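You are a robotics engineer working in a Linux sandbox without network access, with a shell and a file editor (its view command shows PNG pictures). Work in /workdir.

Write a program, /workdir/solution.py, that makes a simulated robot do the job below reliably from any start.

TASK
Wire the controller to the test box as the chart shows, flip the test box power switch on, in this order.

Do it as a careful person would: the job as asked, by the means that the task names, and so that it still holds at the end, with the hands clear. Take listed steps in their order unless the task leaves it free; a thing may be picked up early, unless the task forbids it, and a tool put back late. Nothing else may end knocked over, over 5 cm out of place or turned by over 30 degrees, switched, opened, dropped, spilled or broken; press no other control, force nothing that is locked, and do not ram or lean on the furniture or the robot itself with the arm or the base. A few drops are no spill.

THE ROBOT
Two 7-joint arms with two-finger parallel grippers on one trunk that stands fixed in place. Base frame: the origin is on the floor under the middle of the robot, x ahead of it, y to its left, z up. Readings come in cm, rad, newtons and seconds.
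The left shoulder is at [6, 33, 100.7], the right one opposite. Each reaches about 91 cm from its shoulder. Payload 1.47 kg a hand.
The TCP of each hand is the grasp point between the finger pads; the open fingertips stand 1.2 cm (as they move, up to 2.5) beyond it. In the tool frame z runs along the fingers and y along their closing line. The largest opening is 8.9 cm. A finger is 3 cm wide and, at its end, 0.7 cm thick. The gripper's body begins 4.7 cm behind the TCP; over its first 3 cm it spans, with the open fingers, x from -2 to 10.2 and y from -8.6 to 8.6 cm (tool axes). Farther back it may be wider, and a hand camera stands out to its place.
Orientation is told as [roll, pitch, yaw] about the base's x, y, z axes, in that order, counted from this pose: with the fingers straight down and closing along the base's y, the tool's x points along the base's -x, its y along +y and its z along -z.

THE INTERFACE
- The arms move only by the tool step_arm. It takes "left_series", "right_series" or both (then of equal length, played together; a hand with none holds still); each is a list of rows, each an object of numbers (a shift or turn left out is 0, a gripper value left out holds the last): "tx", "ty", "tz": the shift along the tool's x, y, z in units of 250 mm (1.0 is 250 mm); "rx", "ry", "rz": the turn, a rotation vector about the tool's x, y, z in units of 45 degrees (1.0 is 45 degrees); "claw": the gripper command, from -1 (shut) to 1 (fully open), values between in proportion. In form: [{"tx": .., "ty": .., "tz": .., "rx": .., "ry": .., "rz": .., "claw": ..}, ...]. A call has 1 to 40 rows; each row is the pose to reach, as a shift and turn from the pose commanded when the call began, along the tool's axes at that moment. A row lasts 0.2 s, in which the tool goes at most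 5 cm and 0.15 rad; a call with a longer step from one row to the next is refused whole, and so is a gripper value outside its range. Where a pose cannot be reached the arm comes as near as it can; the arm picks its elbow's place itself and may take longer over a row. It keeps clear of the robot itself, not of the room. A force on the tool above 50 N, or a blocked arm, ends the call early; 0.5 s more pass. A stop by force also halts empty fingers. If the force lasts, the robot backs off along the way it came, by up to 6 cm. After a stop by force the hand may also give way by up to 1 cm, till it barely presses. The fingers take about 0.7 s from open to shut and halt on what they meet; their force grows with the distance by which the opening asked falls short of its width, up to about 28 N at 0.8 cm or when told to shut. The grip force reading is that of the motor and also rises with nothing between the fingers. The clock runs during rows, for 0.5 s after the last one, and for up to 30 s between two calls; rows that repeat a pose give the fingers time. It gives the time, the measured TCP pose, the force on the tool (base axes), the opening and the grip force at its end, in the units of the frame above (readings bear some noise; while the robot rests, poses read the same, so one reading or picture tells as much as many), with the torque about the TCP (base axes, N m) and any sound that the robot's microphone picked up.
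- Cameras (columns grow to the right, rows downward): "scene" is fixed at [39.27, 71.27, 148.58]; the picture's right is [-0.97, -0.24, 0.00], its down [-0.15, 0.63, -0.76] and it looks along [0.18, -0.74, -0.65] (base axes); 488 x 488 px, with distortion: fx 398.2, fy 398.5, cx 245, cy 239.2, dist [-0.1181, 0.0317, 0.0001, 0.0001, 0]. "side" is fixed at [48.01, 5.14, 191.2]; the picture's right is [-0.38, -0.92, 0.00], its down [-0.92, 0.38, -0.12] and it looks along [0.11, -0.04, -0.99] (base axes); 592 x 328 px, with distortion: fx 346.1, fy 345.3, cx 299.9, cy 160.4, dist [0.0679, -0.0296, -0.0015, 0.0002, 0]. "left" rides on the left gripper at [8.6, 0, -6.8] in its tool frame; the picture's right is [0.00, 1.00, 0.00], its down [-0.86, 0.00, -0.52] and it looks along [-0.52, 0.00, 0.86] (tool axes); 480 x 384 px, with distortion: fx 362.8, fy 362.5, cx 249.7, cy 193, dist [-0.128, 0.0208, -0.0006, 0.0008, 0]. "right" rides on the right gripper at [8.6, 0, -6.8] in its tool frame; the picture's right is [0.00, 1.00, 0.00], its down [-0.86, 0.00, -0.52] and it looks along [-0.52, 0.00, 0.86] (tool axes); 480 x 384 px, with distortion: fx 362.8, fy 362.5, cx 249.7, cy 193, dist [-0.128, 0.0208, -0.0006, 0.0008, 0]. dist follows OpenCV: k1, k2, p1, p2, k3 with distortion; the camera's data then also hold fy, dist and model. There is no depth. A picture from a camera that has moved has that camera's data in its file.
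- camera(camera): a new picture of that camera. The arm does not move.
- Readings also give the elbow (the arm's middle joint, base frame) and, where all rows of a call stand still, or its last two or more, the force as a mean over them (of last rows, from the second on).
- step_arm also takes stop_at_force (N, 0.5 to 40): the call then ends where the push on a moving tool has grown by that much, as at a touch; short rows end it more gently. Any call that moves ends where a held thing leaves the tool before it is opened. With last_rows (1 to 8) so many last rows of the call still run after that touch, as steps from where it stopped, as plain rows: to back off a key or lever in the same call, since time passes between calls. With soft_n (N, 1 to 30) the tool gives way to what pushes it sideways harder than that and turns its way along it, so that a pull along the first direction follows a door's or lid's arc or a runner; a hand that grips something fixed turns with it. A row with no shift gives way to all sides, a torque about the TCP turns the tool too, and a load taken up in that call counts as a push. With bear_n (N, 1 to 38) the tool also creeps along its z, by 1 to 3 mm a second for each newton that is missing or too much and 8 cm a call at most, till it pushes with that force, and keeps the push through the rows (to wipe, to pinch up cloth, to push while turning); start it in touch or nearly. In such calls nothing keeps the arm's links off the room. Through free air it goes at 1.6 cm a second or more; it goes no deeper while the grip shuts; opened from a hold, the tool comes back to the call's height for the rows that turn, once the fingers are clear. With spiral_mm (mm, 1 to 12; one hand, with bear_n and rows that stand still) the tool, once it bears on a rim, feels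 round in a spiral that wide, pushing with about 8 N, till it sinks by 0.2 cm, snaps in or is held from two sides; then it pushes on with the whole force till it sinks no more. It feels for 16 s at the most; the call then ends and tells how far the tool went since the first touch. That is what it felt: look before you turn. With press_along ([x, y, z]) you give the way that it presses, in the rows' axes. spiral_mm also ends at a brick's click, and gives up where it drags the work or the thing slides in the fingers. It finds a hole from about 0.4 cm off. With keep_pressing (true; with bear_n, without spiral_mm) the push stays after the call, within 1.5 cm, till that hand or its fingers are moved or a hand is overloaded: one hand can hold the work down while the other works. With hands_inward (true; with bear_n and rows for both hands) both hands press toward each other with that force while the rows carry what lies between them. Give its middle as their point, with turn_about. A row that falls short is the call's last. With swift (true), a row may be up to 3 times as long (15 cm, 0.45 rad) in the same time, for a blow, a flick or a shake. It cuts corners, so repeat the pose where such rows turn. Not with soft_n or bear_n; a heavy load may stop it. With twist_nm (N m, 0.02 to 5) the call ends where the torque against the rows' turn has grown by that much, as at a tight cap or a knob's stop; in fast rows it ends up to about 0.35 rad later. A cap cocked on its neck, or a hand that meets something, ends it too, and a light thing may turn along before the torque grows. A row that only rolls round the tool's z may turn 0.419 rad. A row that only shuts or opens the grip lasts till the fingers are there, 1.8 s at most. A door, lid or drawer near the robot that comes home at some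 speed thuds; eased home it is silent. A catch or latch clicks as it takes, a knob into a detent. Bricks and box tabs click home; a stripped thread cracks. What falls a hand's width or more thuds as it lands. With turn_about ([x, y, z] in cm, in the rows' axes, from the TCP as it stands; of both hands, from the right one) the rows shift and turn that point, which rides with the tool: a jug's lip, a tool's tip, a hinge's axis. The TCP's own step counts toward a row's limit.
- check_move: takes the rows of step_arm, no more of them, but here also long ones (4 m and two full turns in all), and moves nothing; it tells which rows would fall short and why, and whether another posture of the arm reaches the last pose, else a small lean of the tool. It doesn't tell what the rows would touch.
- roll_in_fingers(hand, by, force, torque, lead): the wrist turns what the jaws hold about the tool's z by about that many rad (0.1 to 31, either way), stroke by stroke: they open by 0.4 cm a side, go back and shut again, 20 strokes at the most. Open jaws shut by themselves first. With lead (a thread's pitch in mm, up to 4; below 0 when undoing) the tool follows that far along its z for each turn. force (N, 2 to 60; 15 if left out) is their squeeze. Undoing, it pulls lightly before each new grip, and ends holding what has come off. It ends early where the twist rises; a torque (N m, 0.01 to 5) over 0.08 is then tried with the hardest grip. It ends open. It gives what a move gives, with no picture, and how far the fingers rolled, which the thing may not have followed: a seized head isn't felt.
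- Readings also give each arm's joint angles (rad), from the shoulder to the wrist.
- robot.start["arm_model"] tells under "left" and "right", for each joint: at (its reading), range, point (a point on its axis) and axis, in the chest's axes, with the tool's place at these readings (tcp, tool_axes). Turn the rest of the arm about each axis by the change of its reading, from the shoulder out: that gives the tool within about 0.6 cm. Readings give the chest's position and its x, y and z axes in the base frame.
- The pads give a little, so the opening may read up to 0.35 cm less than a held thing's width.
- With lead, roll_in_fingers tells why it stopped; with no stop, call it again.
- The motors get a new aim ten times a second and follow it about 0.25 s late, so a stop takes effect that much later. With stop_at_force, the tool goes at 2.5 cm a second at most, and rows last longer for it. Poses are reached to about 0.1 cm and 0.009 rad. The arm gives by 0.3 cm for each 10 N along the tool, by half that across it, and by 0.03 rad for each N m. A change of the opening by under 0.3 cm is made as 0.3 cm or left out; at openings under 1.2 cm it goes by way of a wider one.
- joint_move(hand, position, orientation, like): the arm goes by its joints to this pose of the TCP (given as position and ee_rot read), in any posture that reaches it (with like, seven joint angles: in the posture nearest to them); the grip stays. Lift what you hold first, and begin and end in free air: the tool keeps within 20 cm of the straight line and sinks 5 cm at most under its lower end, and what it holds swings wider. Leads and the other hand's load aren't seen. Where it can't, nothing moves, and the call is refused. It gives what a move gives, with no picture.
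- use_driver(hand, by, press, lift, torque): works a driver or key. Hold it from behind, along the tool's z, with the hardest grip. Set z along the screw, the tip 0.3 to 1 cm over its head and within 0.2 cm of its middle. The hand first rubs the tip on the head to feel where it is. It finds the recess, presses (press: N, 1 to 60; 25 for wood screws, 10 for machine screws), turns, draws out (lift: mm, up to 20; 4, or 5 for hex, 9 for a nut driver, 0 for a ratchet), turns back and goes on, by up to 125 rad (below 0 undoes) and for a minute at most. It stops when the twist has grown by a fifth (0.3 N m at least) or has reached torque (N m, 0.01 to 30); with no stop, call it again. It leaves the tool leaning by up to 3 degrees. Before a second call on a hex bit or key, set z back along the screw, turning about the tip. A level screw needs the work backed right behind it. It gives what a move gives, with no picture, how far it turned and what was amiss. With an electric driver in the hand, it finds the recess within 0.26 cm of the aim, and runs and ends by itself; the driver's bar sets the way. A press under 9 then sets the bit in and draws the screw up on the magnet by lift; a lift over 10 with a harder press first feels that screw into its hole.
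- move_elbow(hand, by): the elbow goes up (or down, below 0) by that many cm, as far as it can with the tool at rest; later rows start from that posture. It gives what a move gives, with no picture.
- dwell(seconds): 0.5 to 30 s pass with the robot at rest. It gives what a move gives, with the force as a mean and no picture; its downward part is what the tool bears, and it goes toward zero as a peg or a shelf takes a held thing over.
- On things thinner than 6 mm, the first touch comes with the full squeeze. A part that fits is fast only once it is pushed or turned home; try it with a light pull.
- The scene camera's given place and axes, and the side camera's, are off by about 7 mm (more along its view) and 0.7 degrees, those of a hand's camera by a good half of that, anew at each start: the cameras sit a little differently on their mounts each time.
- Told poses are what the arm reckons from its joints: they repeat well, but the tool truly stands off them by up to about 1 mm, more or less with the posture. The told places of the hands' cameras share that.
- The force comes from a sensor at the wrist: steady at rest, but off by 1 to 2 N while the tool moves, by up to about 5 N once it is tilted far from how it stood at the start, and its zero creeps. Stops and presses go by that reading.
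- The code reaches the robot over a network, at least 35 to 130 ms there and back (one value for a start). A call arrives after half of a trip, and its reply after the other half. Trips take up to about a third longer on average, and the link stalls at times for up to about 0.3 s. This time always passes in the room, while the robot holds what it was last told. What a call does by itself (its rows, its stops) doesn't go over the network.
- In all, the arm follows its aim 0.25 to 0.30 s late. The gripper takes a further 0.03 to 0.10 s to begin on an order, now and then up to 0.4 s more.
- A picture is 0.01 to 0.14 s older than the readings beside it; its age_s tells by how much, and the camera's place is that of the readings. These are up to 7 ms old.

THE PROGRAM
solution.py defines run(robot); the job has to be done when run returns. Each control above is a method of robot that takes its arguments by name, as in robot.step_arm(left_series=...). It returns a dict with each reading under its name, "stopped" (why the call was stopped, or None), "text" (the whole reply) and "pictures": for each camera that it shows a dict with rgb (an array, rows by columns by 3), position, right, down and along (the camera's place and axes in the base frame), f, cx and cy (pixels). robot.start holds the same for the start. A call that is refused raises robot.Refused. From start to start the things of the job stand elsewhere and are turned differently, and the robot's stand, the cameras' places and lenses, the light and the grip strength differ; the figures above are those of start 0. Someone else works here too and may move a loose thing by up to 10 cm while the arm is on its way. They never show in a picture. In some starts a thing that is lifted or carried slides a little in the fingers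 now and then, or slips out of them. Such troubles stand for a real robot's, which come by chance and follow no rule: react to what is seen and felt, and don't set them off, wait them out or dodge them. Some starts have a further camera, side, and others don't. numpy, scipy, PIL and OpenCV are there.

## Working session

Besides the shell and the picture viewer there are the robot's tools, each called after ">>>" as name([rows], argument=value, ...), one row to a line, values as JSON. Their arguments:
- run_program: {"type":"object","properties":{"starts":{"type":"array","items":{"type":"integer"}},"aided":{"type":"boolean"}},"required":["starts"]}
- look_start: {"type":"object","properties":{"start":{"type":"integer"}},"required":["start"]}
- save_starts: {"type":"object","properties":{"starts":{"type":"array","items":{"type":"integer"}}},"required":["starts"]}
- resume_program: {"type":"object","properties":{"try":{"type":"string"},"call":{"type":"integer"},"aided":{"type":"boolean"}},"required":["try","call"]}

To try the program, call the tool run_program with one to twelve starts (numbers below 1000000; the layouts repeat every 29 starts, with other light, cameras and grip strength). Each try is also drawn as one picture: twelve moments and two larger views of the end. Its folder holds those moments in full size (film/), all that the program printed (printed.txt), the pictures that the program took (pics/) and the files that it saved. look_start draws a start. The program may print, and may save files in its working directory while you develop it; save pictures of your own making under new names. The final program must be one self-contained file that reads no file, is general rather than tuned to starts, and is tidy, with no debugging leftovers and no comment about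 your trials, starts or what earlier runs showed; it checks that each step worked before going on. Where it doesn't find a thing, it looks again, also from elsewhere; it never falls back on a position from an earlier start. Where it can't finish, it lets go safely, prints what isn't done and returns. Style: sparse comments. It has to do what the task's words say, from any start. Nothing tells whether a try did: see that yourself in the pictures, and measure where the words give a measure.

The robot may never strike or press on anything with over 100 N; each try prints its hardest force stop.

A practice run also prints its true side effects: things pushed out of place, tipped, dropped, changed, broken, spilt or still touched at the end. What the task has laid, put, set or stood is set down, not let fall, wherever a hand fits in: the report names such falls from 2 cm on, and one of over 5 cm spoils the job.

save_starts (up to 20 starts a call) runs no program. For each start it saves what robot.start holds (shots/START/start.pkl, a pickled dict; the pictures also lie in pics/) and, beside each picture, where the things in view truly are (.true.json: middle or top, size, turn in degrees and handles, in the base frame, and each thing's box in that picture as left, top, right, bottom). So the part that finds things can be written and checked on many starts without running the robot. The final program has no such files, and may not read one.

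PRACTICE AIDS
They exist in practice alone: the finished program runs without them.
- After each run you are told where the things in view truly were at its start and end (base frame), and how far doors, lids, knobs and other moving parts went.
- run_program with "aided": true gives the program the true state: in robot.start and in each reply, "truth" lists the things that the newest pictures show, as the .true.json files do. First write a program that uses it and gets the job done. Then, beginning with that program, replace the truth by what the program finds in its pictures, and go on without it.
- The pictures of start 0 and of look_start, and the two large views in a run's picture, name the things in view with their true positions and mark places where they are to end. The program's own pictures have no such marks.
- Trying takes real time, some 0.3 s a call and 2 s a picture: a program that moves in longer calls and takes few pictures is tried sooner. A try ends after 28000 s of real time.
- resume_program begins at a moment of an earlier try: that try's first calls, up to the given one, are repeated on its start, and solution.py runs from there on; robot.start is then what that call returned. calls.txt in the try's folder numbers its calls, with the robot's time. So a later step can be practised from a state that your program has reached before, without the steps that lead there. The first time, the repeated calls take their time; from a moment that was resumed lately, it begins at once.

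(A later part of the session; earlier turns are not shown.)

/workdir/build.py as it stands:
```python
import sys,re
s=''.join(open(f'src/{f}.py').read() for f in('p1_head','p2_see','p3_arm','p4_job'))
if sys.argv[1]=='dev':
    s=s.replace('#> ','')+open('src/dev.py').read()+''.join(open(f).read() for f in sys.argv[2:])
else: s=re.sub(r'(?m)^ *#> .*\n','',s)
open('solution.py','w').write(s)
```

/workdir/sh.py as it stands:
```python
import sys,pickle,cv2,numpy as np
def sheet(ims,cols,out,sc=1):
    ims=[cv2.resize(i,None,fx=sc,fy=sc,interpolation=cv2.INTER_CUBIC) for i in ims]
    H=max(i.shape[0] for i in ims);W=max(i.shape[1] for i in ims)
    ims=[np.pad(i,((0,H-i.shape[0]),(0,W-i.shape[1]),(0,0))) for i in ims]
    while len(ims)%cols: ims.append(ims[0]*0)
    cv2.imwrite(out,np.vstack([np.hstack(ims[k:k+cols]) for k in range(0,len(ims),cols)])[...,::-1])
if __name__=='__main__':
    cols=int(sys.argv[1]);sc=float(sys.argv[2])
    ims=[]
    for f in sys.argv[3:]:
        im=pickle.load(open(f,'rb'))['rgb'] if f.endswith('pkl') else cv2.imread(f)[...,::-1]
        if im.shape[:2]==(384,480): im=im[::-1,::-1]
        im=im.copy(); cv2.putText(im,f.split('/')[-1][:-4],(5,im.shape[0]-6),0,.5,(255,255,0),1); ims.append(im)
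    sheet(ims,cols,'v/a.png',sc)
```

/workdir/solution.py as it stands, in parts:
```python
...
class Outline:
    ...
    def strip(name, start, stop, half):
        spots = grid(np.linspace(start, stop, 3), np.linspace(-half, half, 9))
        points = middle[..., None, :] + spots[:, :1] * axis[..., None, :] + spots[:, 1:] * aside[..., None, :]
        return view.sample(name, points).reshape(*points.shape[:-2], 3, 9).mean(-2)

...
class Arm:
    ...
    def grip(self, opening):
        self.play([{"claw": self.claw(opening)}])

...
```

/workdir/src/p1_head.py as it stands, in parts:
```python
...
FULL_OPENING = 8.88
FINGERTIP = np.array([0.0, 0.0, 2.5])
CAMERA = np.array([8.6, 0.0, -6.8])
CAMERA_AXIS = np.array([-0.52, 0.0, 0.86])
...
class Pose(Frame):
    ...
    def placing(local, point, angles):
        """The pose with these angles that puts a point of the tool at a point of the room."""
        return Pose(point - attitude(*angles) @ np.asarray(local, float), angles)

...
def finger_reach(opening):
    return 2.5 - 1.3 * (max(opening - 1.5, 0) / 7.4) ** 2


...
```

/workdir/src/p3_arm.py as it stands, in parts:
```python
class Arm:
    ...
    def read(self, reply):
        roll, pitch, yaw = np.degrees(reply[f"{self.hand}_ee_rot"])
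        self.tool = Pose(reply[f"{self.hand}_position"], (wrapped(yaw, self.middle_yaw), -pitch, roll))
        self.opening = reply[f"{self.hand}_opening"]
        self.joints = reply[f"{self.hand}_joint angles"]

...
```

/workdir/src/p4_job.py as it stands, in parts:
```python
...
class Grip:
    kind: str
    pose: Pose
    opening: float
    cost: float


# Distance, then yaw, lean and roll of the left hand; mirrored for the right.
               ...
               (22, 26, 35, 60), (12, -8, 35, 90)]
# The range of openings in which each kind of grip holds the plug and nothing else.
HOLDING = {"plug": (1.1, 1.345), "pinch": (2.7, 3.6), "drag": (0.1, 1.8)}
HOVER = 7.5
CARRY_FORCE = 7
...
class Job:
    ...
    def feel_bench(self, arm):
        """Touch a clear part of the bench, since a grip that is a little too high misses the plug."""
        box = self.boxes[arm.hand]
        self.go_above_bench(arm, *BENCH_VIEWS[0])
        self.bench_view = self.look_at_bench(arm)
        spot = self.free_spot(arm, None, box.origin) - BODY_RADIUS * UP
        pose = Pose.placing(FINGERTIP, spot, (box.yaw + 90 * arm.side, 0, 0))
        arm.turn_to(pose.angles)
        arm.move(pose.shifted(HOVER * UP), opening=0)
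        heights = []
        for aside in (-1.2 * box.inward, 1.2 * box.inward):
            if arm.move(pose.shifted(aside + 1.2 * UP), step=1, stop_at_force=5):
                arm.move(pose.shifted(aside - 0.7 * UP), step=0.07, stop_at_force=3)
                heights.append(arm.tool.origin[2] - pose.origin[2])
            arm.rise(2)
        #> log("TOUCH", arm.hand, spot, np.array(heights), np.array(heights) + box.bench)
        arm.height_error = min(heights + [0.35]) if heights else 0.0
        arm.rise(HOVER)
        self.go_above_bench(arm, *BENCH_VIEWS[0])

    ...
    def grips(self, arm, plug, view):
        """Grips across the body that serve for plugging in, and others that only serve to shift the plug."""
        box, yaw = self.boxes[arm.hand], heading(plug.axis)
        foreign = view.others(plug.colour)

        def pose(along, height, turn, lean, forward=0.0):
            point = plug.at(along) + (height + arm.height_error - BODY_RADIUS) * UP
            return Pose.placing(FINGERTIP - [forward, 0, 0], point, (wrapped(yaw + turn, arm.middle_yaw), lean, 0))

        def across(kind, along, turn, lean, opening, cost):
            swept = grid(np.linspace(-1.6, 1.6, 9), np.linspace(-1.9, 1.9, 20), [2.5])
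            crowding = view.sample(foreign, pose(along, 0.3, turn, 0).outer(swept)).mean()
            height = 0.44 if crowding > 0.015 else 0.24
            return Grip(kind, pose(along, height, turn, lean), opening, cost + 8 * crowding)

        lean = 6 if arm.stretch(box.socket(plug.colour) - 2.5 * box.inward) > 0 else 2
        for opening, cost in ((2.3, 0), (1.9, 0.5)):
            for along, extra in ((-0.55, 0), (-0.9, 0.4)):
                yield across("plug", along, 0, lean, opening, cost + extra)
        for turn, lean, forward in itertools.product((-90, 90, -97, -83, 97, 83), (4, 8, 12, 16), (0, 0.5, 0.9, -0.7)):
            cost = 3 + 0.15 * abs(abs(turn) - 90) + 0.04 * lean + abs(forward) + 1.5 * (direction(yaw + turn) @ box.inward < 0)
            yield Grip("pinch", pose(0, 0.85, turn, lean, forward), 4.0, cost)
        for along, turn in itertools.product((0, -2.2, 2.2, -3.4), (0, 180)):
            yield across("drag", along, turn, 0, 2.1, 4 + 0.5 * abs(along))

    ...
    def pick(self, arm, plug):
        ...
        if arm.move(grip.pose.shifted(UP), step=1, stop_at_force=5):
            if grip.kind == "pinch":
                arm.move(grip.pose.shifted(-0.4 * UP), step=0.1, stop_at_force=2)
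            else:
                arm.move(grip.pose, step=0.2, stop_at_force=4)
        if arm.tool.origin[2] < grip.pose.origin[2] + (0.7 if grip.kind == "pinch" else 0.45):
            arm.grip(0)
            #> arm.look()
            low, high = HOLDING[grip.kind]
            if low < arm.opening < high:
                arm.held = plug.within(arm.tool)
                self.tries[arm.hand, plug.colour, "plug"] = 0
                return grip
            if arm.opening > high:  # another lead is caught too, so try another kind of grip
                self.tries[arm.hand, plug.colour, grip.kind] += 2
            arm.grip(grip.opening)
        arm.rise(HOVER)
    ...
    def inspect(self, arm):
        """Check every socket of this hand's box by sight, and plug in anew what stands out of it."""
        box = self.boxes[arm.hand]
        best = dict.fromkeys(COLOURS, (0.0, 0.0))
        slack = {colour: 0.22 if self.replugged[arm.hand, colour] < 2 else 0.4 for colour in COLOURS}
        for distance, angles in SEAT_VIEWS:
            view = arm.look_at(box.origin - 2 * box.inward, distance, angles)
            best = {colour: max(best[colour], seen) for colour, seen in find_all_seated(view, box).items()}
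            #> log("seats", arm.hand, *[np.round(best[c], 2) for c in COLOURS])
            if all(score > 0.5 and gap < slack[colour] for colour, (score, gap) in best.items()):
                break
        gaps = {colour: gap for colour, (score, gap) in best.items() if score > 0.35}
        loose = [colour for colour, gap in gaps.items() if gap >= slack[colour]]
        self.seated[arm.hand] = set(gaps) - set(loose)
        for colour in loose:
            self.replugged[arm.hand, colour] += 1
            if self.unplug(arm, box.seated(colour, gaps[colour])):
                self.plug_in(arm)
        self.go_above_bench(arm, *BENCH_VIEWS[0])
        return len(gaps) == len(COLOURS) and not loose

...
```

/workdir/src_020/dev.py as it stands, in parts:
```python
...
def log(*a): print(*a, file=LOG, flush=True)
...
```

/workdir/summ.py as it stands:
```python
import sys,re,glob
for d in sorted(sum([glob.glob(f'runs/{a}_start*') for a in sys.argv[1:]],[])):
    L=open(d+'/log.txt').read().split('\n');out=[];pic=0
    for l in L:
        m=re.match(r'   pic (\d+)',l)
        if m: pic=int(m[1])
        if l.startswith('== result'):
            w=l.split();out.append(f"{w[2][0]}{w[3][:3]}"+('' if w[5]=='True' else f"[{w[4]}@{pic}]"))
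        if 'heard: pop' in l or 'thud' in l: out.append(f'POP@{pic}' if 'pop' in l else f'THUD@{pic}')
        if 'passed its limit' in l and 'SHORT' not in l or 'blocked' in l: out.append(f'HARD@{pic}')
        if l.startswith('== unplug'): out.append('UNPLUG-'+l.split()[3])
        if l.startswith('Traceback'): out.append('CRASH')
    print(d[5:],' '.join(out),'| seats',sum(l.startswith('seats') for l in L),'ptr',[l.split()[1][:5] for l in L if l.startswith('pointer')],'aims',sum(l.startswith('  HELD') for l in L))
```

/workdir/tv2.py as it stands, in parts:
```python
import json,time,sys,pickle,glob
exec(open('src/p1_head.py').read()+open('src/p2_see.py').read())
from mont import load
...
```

```bash
cd /workdir && python3 summ.py 022; grep -h TOUCH runs/022*/log.txt | cut -c1-100; grep -h seats runs/022*/log.txt; ls runs/022_start66/film; python3 sh.py 2 1.3 runs/022_start66/x_*inspect.pkl
```

```text
022_start37 lgre[shift-pinch@20] rgre[shift-plug@24] lred rred[shift-pinch@33] lblu rbla[shift-pinch@42] lgre ryel lyel rblu lbla rgre rbla rred | seats 2 ptr ['44.83', '-44.7'] aims 10
022_start44 lgre[shift-pinch@20] rgre[shift-pinch@24] lgre rbla lyel ryel lblu rred lbla rblu lred rgre | seats 2 ptr ['44.0', '-45.2'] aims 10
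022_start66 lgre[shift-pinch@20] rgre[shift-plug@24] lred rred[shift-pinch@33] lblu rbla[shift-pinch@42] lgre ryel lyel rblu lbla rgre rred[plug@76] rbla[shift-drag@80] rbla rred | seats 2 ptr ['43.0', '-44.3'] aims 10
022_start73 lgre[shift-pinch@20] rgre[shift-pinch@24] lyel[None@27] rbla lgre ryel lblu rred lbla rblu lred[shift-drag@66] rgre lred lyel[shift-pinch@80] lyel | seats 2 ptr ['44.0', '-44.4'] aims 10
022_start75 lgre[shift-pinch@20] rgre[shift-pinch@24] lblu ryel lyel rblu lbla[shift-drag@48] rred lbla rbla lgre rgre lred | seats 2 ptr ['45.16', '-45.0'] aims 10
022_start84 lgre[shift-pinch@20] rred[shift-plug@24] lblu rgre[shift-pinch@33] lyel ryel lgre rblu lred[shift-pinch@57] rgre lbla rred lred rbla[shift-pinch@82] rbla[None@85] rbla[None@88] rbla[shift-drag@92] rbla | seats 2 ptr ['46.0', '-42.7'] aims 10
TOUCH left [48.9  22.01 73.75] [0.19 0.22] [73.94 73.97]
TOUCH right [ 51.99 -29.06  73.95] [-0.03 -0.02] [73.92 73.93]
TOUCH left [55.04 24.15 73.85] [0.06 0.08] [73.91 73.93]
TOUCH right [ 54.04 -23.95  73.97] [0.03 0.01] [74.   73.98]
TOUCH left [49.01 22.03 73.89] [0.03 0.05] [73.92 73.94]
TOUCH right [ 51.94 -29.05  73.86] [0.04 0.04] [73.9 73.9]
TOUCH left [55.01 23.88 73.89] [0.06 0.05] [73.95 73.94]
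TOUCH right [ 54.03 -24.14  74.  ] [-0.05 -0.04] [73.95 73.96]
TOUCH left [55.92 35.12 73.9 ] [0.05 0.03] [73.95 73.93]
TOUCH right [ 53.05 -37.99  73.99] [-0.06 -0.06] [73.93 73.93]
TOUCH left [49.88 33.09 73.84] [0.06 0.1 ] [73.9  73.94]
TOUCH right [ 50.74 -23.95  73.84] [-0.14 -0.17] [73.7  73.67]
seats left [ 0.99 -0.07] [0.79 0.  ] [0.88 0.05] [0.95 0.  ] [ 0.98 -0.02]
seats right [ 0.96 -0.07] [ 0.96 -0.1 ] [0.92 0.01] [0.92 0.02] [0.92 0.  ]
seats left [ 0.98 -0.06] [ 0.95 -0.02] [0.87 0.02] [0.94 0.02] [0.96 0.  ]
seats right [ 0.96 -0.04] [ 0.99 -0.04] [0.95 0.  ] [0.94 0.01] [0.92 0.01]
seats left [ 0.97 -0.02] [0.91 0.  ] [0.88 0.02] [0.94 0.  ] [ 0.95 -0.03]
seats right [ 0.95 -0.05] [0.99 0.02] [0.94 0.04] [ 0.92 -0.  ] [0.93 0.  ]
seats left [ 0.99 -0.07] [ 0.87 -0.03] [0.84 0.05] [0.93 0.02] [0.97 0.  ]
seats right [ 0.97 -0.03] [ 1. -0.] [0.95 0.05] [0.95 0.05] [0.94 0.  ]
seats left [ 0.99 -0.05] [ 0.85 -0.05] [0.87 0.05] [0.96 0.05] [0.96 0.  ]
seats right [ 0.98 -0.03] [0.97 0.01] [0.95 0.  ] [ 0.97 -0.03] [0.96 0.03]
seats left [ 0.99 -0.06] [0.91 0.03] [0.89 0.03] [0.96 0.  ] [ 0.96 -0.01]
seats right [ 0.96 -0.05] [0.98 0.01] [0.96 0.02] [0.97 0.  ] [0.92 0.  ]
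00_0s.png
01_23s.png
02_56s.png
03_81s.png
04_109s.png
05_155s.png
06_202s.png
07_294s.png
08_387s.png
09_492s.png
10_689s.png
11_746s.png
```

View /workdir/v/a.png

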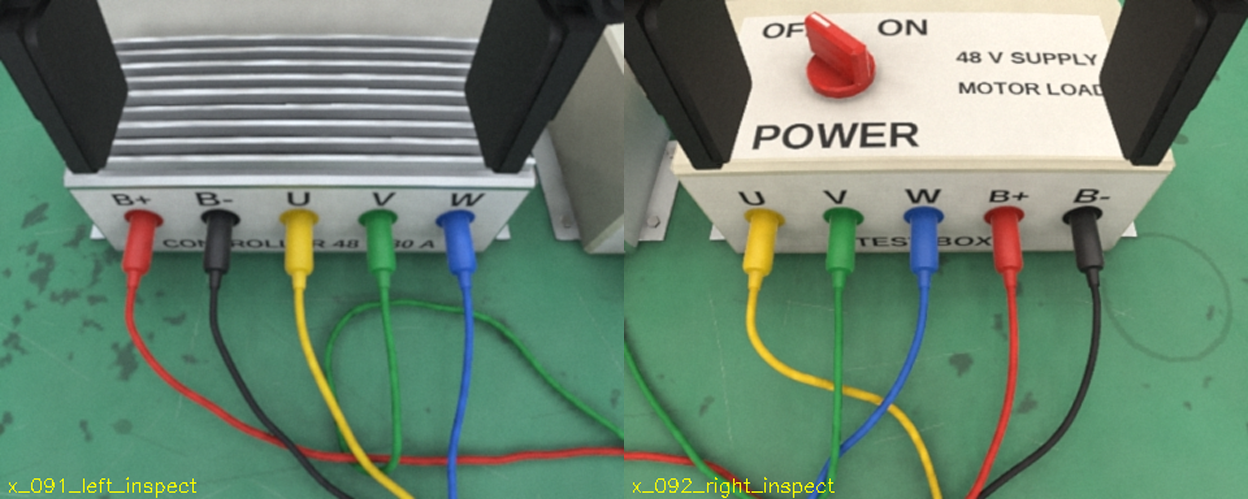

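```bash
cd /workdir && grep -B7 -m1 TOUCH runs/022_start73/log.txt | cut -c1-150; cat > ev.py <<'E'
import sys,re
d,pic=sys.argv[1],int(sys.argv[2])
L=open(f'runs/{d}/log.txt').read().split('\n')
i=[k for k,l in enumerate(L) if l.startswith(f'   pic {pic} ')][0]
a=max(k for k in range(i) if L[k].startswith('== chosen') or L[k].startswith('== unplug'))
b=min([k for k in range(i,len(L)) if L[k].startswith('== result')]+[len(L)-1])
for l in L[a:b+1]:
    l=re.sub(r' q \[.*?\]','',l)
    if len(sys.argv)>3 or not l.startswith('      ') or 'stopped' in l or 'heard' in l or L[L.index(l)+1 if l in L else 0].startswith('   pic'): print(l[:150])
E
python3 ev.py 022_start73 27 v; python3 ev.py 022_start84 85 v;  python3 ev.py 022_start66 76 v; python3 sh.py 3 1 runs/022_start73/x_02[67]* runs/022_start84/x_08[458]* runs/022_start66/x_075*
```

```text
      l 75.1 [53.86 23.97 76.45] [90.3  0.2 -0.2] [0.3, 0.6, 1.0] 0.0 q [-0.904, 0.88, 1.175, 2.098, -1.063, 0.955, -0.681] stopped in row 18 (left ha
   SHORT [0.05 0.09 0.76] [ 0.    0.17 -0.17] stopped in row 18 (left hand): the force on the tool changed by as much as was asked; the commanded 
      l 76.3 [53.79 23.95 78.42] [90.3  0.2 -0.2] [0.4, 0.1, 0.1] 0.0 q [-0.934, 0.846, 1.222, 2.101, -1.018, 0.981, -0.702]
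      l 78.1 [56.24 23.86 77.55] [90.2  0.2 -0.2] [0.3, 0.2, 0.1] 0.0 q [-0.853, 0.892, 1.162, 2.004, -1.026, 0.997, -0.724]
      l 82.6 [56.23 23.91 76.44] [90.3 -0.2  0.3] [0.2, 0.0, 0.4] 0.0 q [-0.841, 0.913, 1.138, 1.997, -1.033, 0.984, -0.728] stopped in row 20 (left h
   SHORT [0.02 0.02 0.75] [ 0.   -0.17  0.29] stopped in row 20 (left hand): the force on the tool changed by as much as was asked; the commanded 
      l 83.8 [56.25 23.89 78.48] [90.3 -0.2  0.3] [0.3, 0.0, -0.1] 0.0 q [-0.864, 0.88, 1.178, 1.998, -0.991, 1.011, -0.747]
TOUCH left [55.01 23.88 73.89] [0.06 0.05] [73.95 73.94]
== chosen left yellow []
      l 180.7 [54.07 27.62 99.62] [89.7  2.   0.2] [0.4, 0.4, 0.4] 8.88
      l 182.8 [46.66 32.29 84.33] [89.3  2.1  0.3] [0.3, 0.3, 0.3] 2.27
   pic 26 pick
  PLUG hover plug left yellow [46.87 33.  ] 90 0.95 err [ 0.17  0.05 -0.06] (-2.0, 90)
grip plug [46.87 32.36 76.88] [90.15  2.    0.  ] 2.3 1.17
      l 184.0 [46.89 32.34 81.88] [90.1  2.1  0.1] [0.5, 0.2, 0.4] 2.27
      l 186.4 [46.88 32.36 77.91] [90.1  2.1  0.1] [0.5, 0.1, 0.4] 2.27
      l 188.4 [46.86 32.41 76.9 ] [90.1  2.1  0.1] [0.5, 0.1, 0.3] 2.27
      l 194.0 [46.84 32.41 76.9 ] [90.1  2.1 -0.4] [-0.3, 0.4, 0.2] 1.43
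   pic 27 pick
      l 195.6 [46.84 32.41 76.9 ] [90.1  2.1 -0.4] [0.4, 0.1, 0.2] 2.24
      l 197.6 [46.82 32.39 84.35] [90.1  2.  -0.1] [0.5, 0.2, 0.1] 2.24
== result left yellow None False
== chosen right black []
      r 641.6 [ 53.8  -27.67  99.57] [-99.9   1.7   0.3] [-0.2, -0.2, 0.5] 8.83
   JOINT_MOVE right [-0.02  0.09  0.02] [ 0.06 -0.02 -0.2 ] [-1.211, 0.719, 1.712, 1.871, -0.74, 1.463, -0.735]
      r 644.6 [ 56.22 -24.68  83.83] [-99.9   2.1   0. ] [-0.3, -0.2, 0.4] 2.33
   pic 84 pick
  PLUG hover plug right black [ 56.07 -25.3 ] -100 1.05 err [-0.19 -0.15 -0.21] (171.0, 90)
grip plug [ 56.18 -24.68  76.41] [-100.    2.    0.] 2.3 0.0
      r 645.8 [ 56.16 -24.75  81.39] [-100.     2.     0.2] [-0.2, -0.1, 0.3] 2.33
      r 648.2 [ 56.21 -24.69  77.36] [-100.     2.     0.2] [-0.2, -0.3, 0.4] 2.33
      r 650.0 [ 56.26 -24.75  76.45] [-100.     2.     0.3] [-0.1, -0.3, 0.4] 2.33
      r 651.0 [ 56.26 -24.75  76.45] [-100.     2.     0.3] [-0.1, -0.3, 0.5] 1.37
   pic 85 pick
      r 652.1 [ 56.25 -24.75  76.45] [-100.     2.     0.3] [0.0, -0.3, 0.4] 2.33
      r 654.1 [ 56.26 -24.68  83.91] [-100.1    1.9    0.3] [-0.3, -0.2, 0.2] 2.33
== result right black None False
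== chosen right red []
      r 563.7 [ 53.99 -32.81  99.62] [-94.8   1.8  -0.1] [-0.3, -0.2, -0.1] 8.88
      r 565.7 [ 52.24 -35.15  84.26] [-94.8   1.9  -0.2] [-0.5, -0.2, 0.2] 2.29
   pic 74 pick
  PLUG hover plug right red [ 52.25 -35.87] -94 0.99 err [-0.07 -0.11 -0.09] (175.0, 90)
grip plug [ 52.3  -35.23  76.84] [-94.32   2.     0.  ] 2.3 1.01
      r 566.9 [ 52.3  -35.2   81.84] [-94.4   1.9  -0.1] [-0.2, -0.2, 0.2] 2.29
      r 569.2 [ 52.36 -35.24  77.86] [-94.4   1.9  -0.1] [-0.6, -0.3, 0.4] 2.29
      r 571.2 [ 52.31 -35.3   76.83] [-94.4   1.9  -0.1] [-0.2, -0.1, 0.4] 2.29
      r 576.8 [ 52.32 -35.3   76.85] [-94.3   1.9  -0.1] [-0.7, -0.1, 0.6] 1.32
   pic 75 pick
      r 578.0 [ 52.23 -35.27  77.4 ] [-94.4   1.9  -0.1] [-0.6, -0.1, 0.1] 1.32 stopped in row 1 (right hand): the force on the tool changed by as muc
   SHORT [ -5.11 -11.    -5.3 ] [-94.21  -0.    -0.11] stopped in row 1 (right hand): the force on the tool changed by as much as was asked; the comma
set down [ 55.93 -33.5   76.85] [-90.21   1.89  -0.11]
      r 581.4 [ 55.9  -33.49  78.99] [-90.4   1.9  -0.1] [-0.4, -0.5, 0.1] 1.32
      r 583.5 [ 55.96 -33.48  76.94] [-90.4   1.9  -0.1] [-0.3, -0.1, 0.4] 1.32
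   pic 76 set_down
      r 584.6 [ 55.96 -33.48  76.95] [-90.4   1.9  -0.1] [-0.2, -0.2, 0.4] 2.21
      r 586.6 [ 55.64 -33.5   84.42] [-90.2   2.    0. ] [-0.3, -0.2, 0.1] 2.21
== result right red plug False
```

View /workdir/v/a.png

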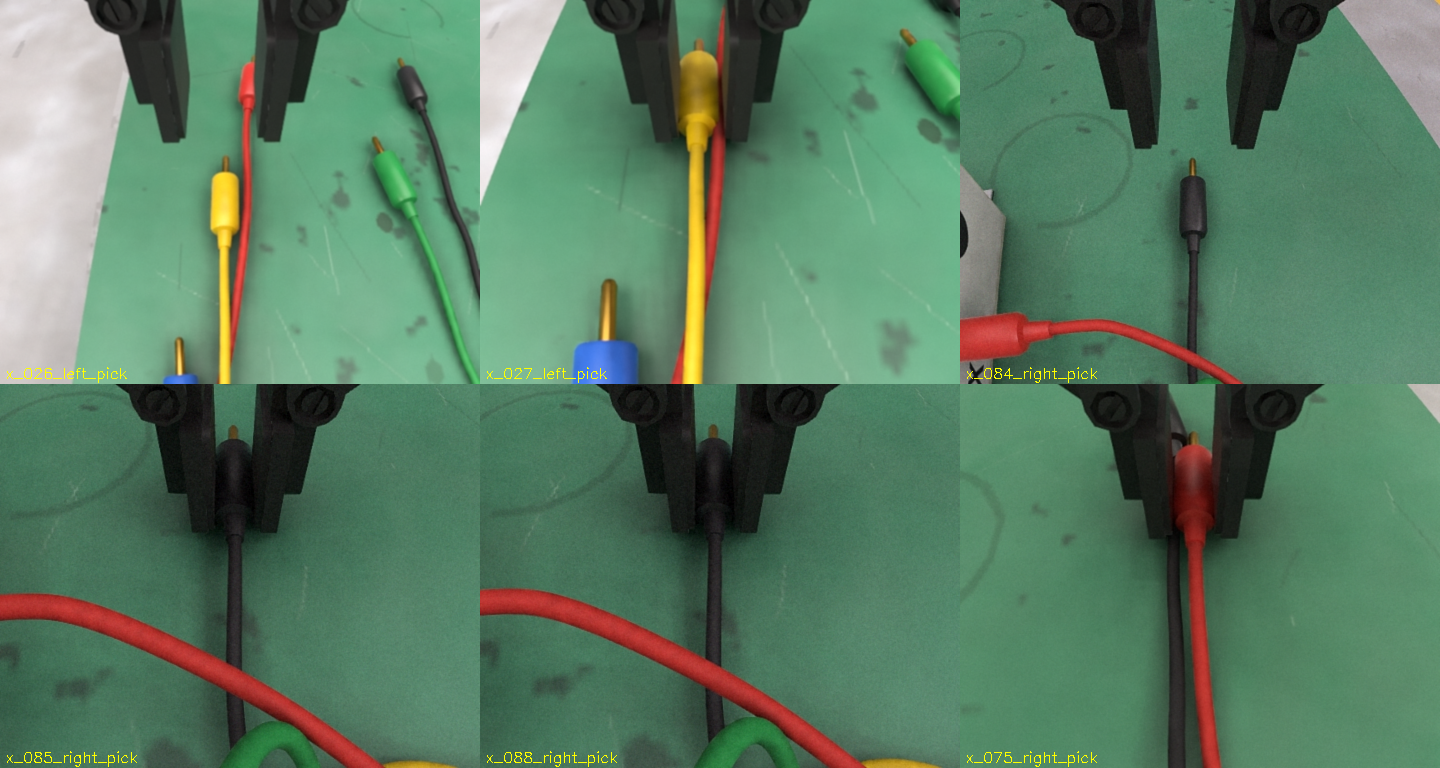

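```bash
cd /workdir && cat > to2.py <<'E'
import glob,re,sys,collections
c=collections.defaultdict(list)
for d in sorted(x[:-8] for x in glob.glob('runs/017_start*/log.txt')+glob.glob('runs/02[02]*_start*/log.txt')):
    L=open(d+'/log.txt').read().split('\n')
    for i,l in enumerate(L):
        if l.startswith('grip plug'):
            for j in range(i+1,min(i+12,len(L))):
                if L[j].startswith('   pic') and 'pick' in L[j]:
                    m=re.search(r'\] ([\d.]+) q',L[j-1]); 
                    k=j-2 if 'SHORT' not in L[j-2] else j-3
                    dt=float(L[j-1].split()[1])-float(L[k].split()[1])
                    nxt=re.search(r'\] ([\d.]+) q',L[j+1])
                    c[round(dt*2)/2].append((float(m[1]),nxt and float(nxt[1]),d[5:],L[j].split()[1])); break
                if L[j].startswith('== res'): break
for k in sorted(c):
    print(k,len(c[k]),sorted(collections.Counter(x[0] for x in c[k]).items()), [x for x in c[k] if x[0]>1.345][:8])
E
python3 to2.py; grep -n -A3 "^      r 650.0" runs/022_start84/log.txt | cut -c1-400
```

```text
1.0 304 [(0.0, 2), (0.31, 2), (0.96, 3), (1.01, 1), (1.08, 1), (1.27, 61), (1.28, 84), (1.29, 53), (1.3, 22), (1.31, 7), (1.32, 44), (1.33, 17), (1.36, 2), (1.37, 2), (1.39, 2), (1.4, 1)] [(1.36, 1.36, '017_start44', '84'), (1.4, 1.4, '020_start73', '46'), (1.36, 1.36, '020_start75', '35'), (1.39, 1.39, '020_start84', '217'), (1.39, 1.37, '020_start84', '237'), (1.37, 2.33, '022_start84', '85'), (1.37, 2.33, '022_start84', '88')]
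1.5 22 [(0.0, 1), (0.96, 1), (1.27, 5), (1.28, 5), (1.29, 2), (1.3, 1), (1.31, 1), (1.32, 5), (1.33, 1)] []
2.0 1 [(0.0, 1)] []
5.5 7 [(1.27, 2), (1.32, 1), (1.4, 2), (1.43, 2)] [(1.4, 1.36, '017_start44', '35'), (1.4, 1.32, '020_start70', '71'), (1.43, 1.43, '020_start73', '25'), (1.43, 2.24, '022_start73', '27')]
469:      r 650.0 [ 56.26 -24.75  76.45] [-100.     2.     0.3] [-0.1, -0.3, 0.4] 2.33 q [-0.859, 0.944, 1.171, 1.993, -1.098, 1.044, -0.525]
470-      r 651.0 [ 56.26 -24.75  76.45] [-100.     2.     0.3] [-0.1, -0.3, 0.5] 1.37 q [-0.86, 0.944, 1.171, 1.993, -1.098, 1.044, -0.525]
471-   pic 85 pick
472-      r 652.1 [ 56.25 -24.75  76.45] [-100.     2.     0.3] [0.0, -0.3, 0.4] 2.33 q [-0.86, 0.944, 1.171, 1.993, -1.098, 1.044, -0.525]
```

```bash
cd /workdir && python3 - <<'E'
def sub(f,a,b):
    s=open(f).read(); assert s.count(a)==1,(f,a,s.count(a)); open(f,'w').write(s.replace(a,b))
J='src/p4_job.py'
sub(J,'''    opening: float
    cost: float
''','''    opening: float
    holding: tuple  # the range of openings in which it holds the plug and nothing else
    cost: float
''')
sub(J,'''# The range of openings in which each kind of grip holds the plug and nothing else.
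HOLDING = {"plug": (1.1, 1.345), "pinch": (2.7, 3.6), "drag": (0.1, 1.8)}
''','')
sub(J,'''            return Grip(kind, pose(along, height, turn, lean), opening, cost + 8 * crowding)''',
'''            holding = (0.1, 1.8) if kind == "drag" else (1.1, 1.345 if crowding > 0.06 else 1.5)
            return Grip(kind, pose(along, height, turn, lean), opening, holding, cost + 8 * crowding)''')
sub(J,'''lean, forward), 4.0, cost)''','''lean, forward), 4.0, (2.7, 3.6), cost)''')
sub(J,'low, high = HOLDING[grip.kind]','low, high = grip.holding')
sub(J,'Pose.placing(FINGERTIP - [forward, 0, 0], point,','Pose.placing([-forward, 0, FINGER_REACH], point,')
sub(J,'Pose.placing(FINGERTIP, spot,','Pose.placing([0, 0, SHUT_REACH], spot,')
sub(J,'0.22 if self.replugged','0.17 if self.replugged')
H='src/p1_head.py'
sub(H,'FINGERTIP = np.array([0.0, 0.0, 2.5])\n','FINGER_REACH, SHUT_REACH = 2.5, 2.42\n')
sub(H,'return 2.5 - 1.3 *','return FINGER_REACH - 1.3 *')
E
python3 build.py dev && python3 -m py_compile solution.py; cat > chk.py <<'E'
import sys,glob,re
for d in sorted(sum([glob.glob(f'runs/{a}_start*') for a in sys.argv[1:]],[])):
    L=open(d+'/log.txt').read()
    S=[[float(x) for x in re.findall(r'-?[\d.]+',l)] for l in L.split('\n') if l.startswith('seats')][-2:]
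    print(d[5:],'minscore',min(min(s[0::2]) for s in S),'maxgap',max(max(s[1::2]) for s in S),'touch',re.findall(r'TOUCH.*?\] (\[.*?\])',L),open(d+'/printed.txt').read().strip()[:200])
E
```

```text
(no output)
```

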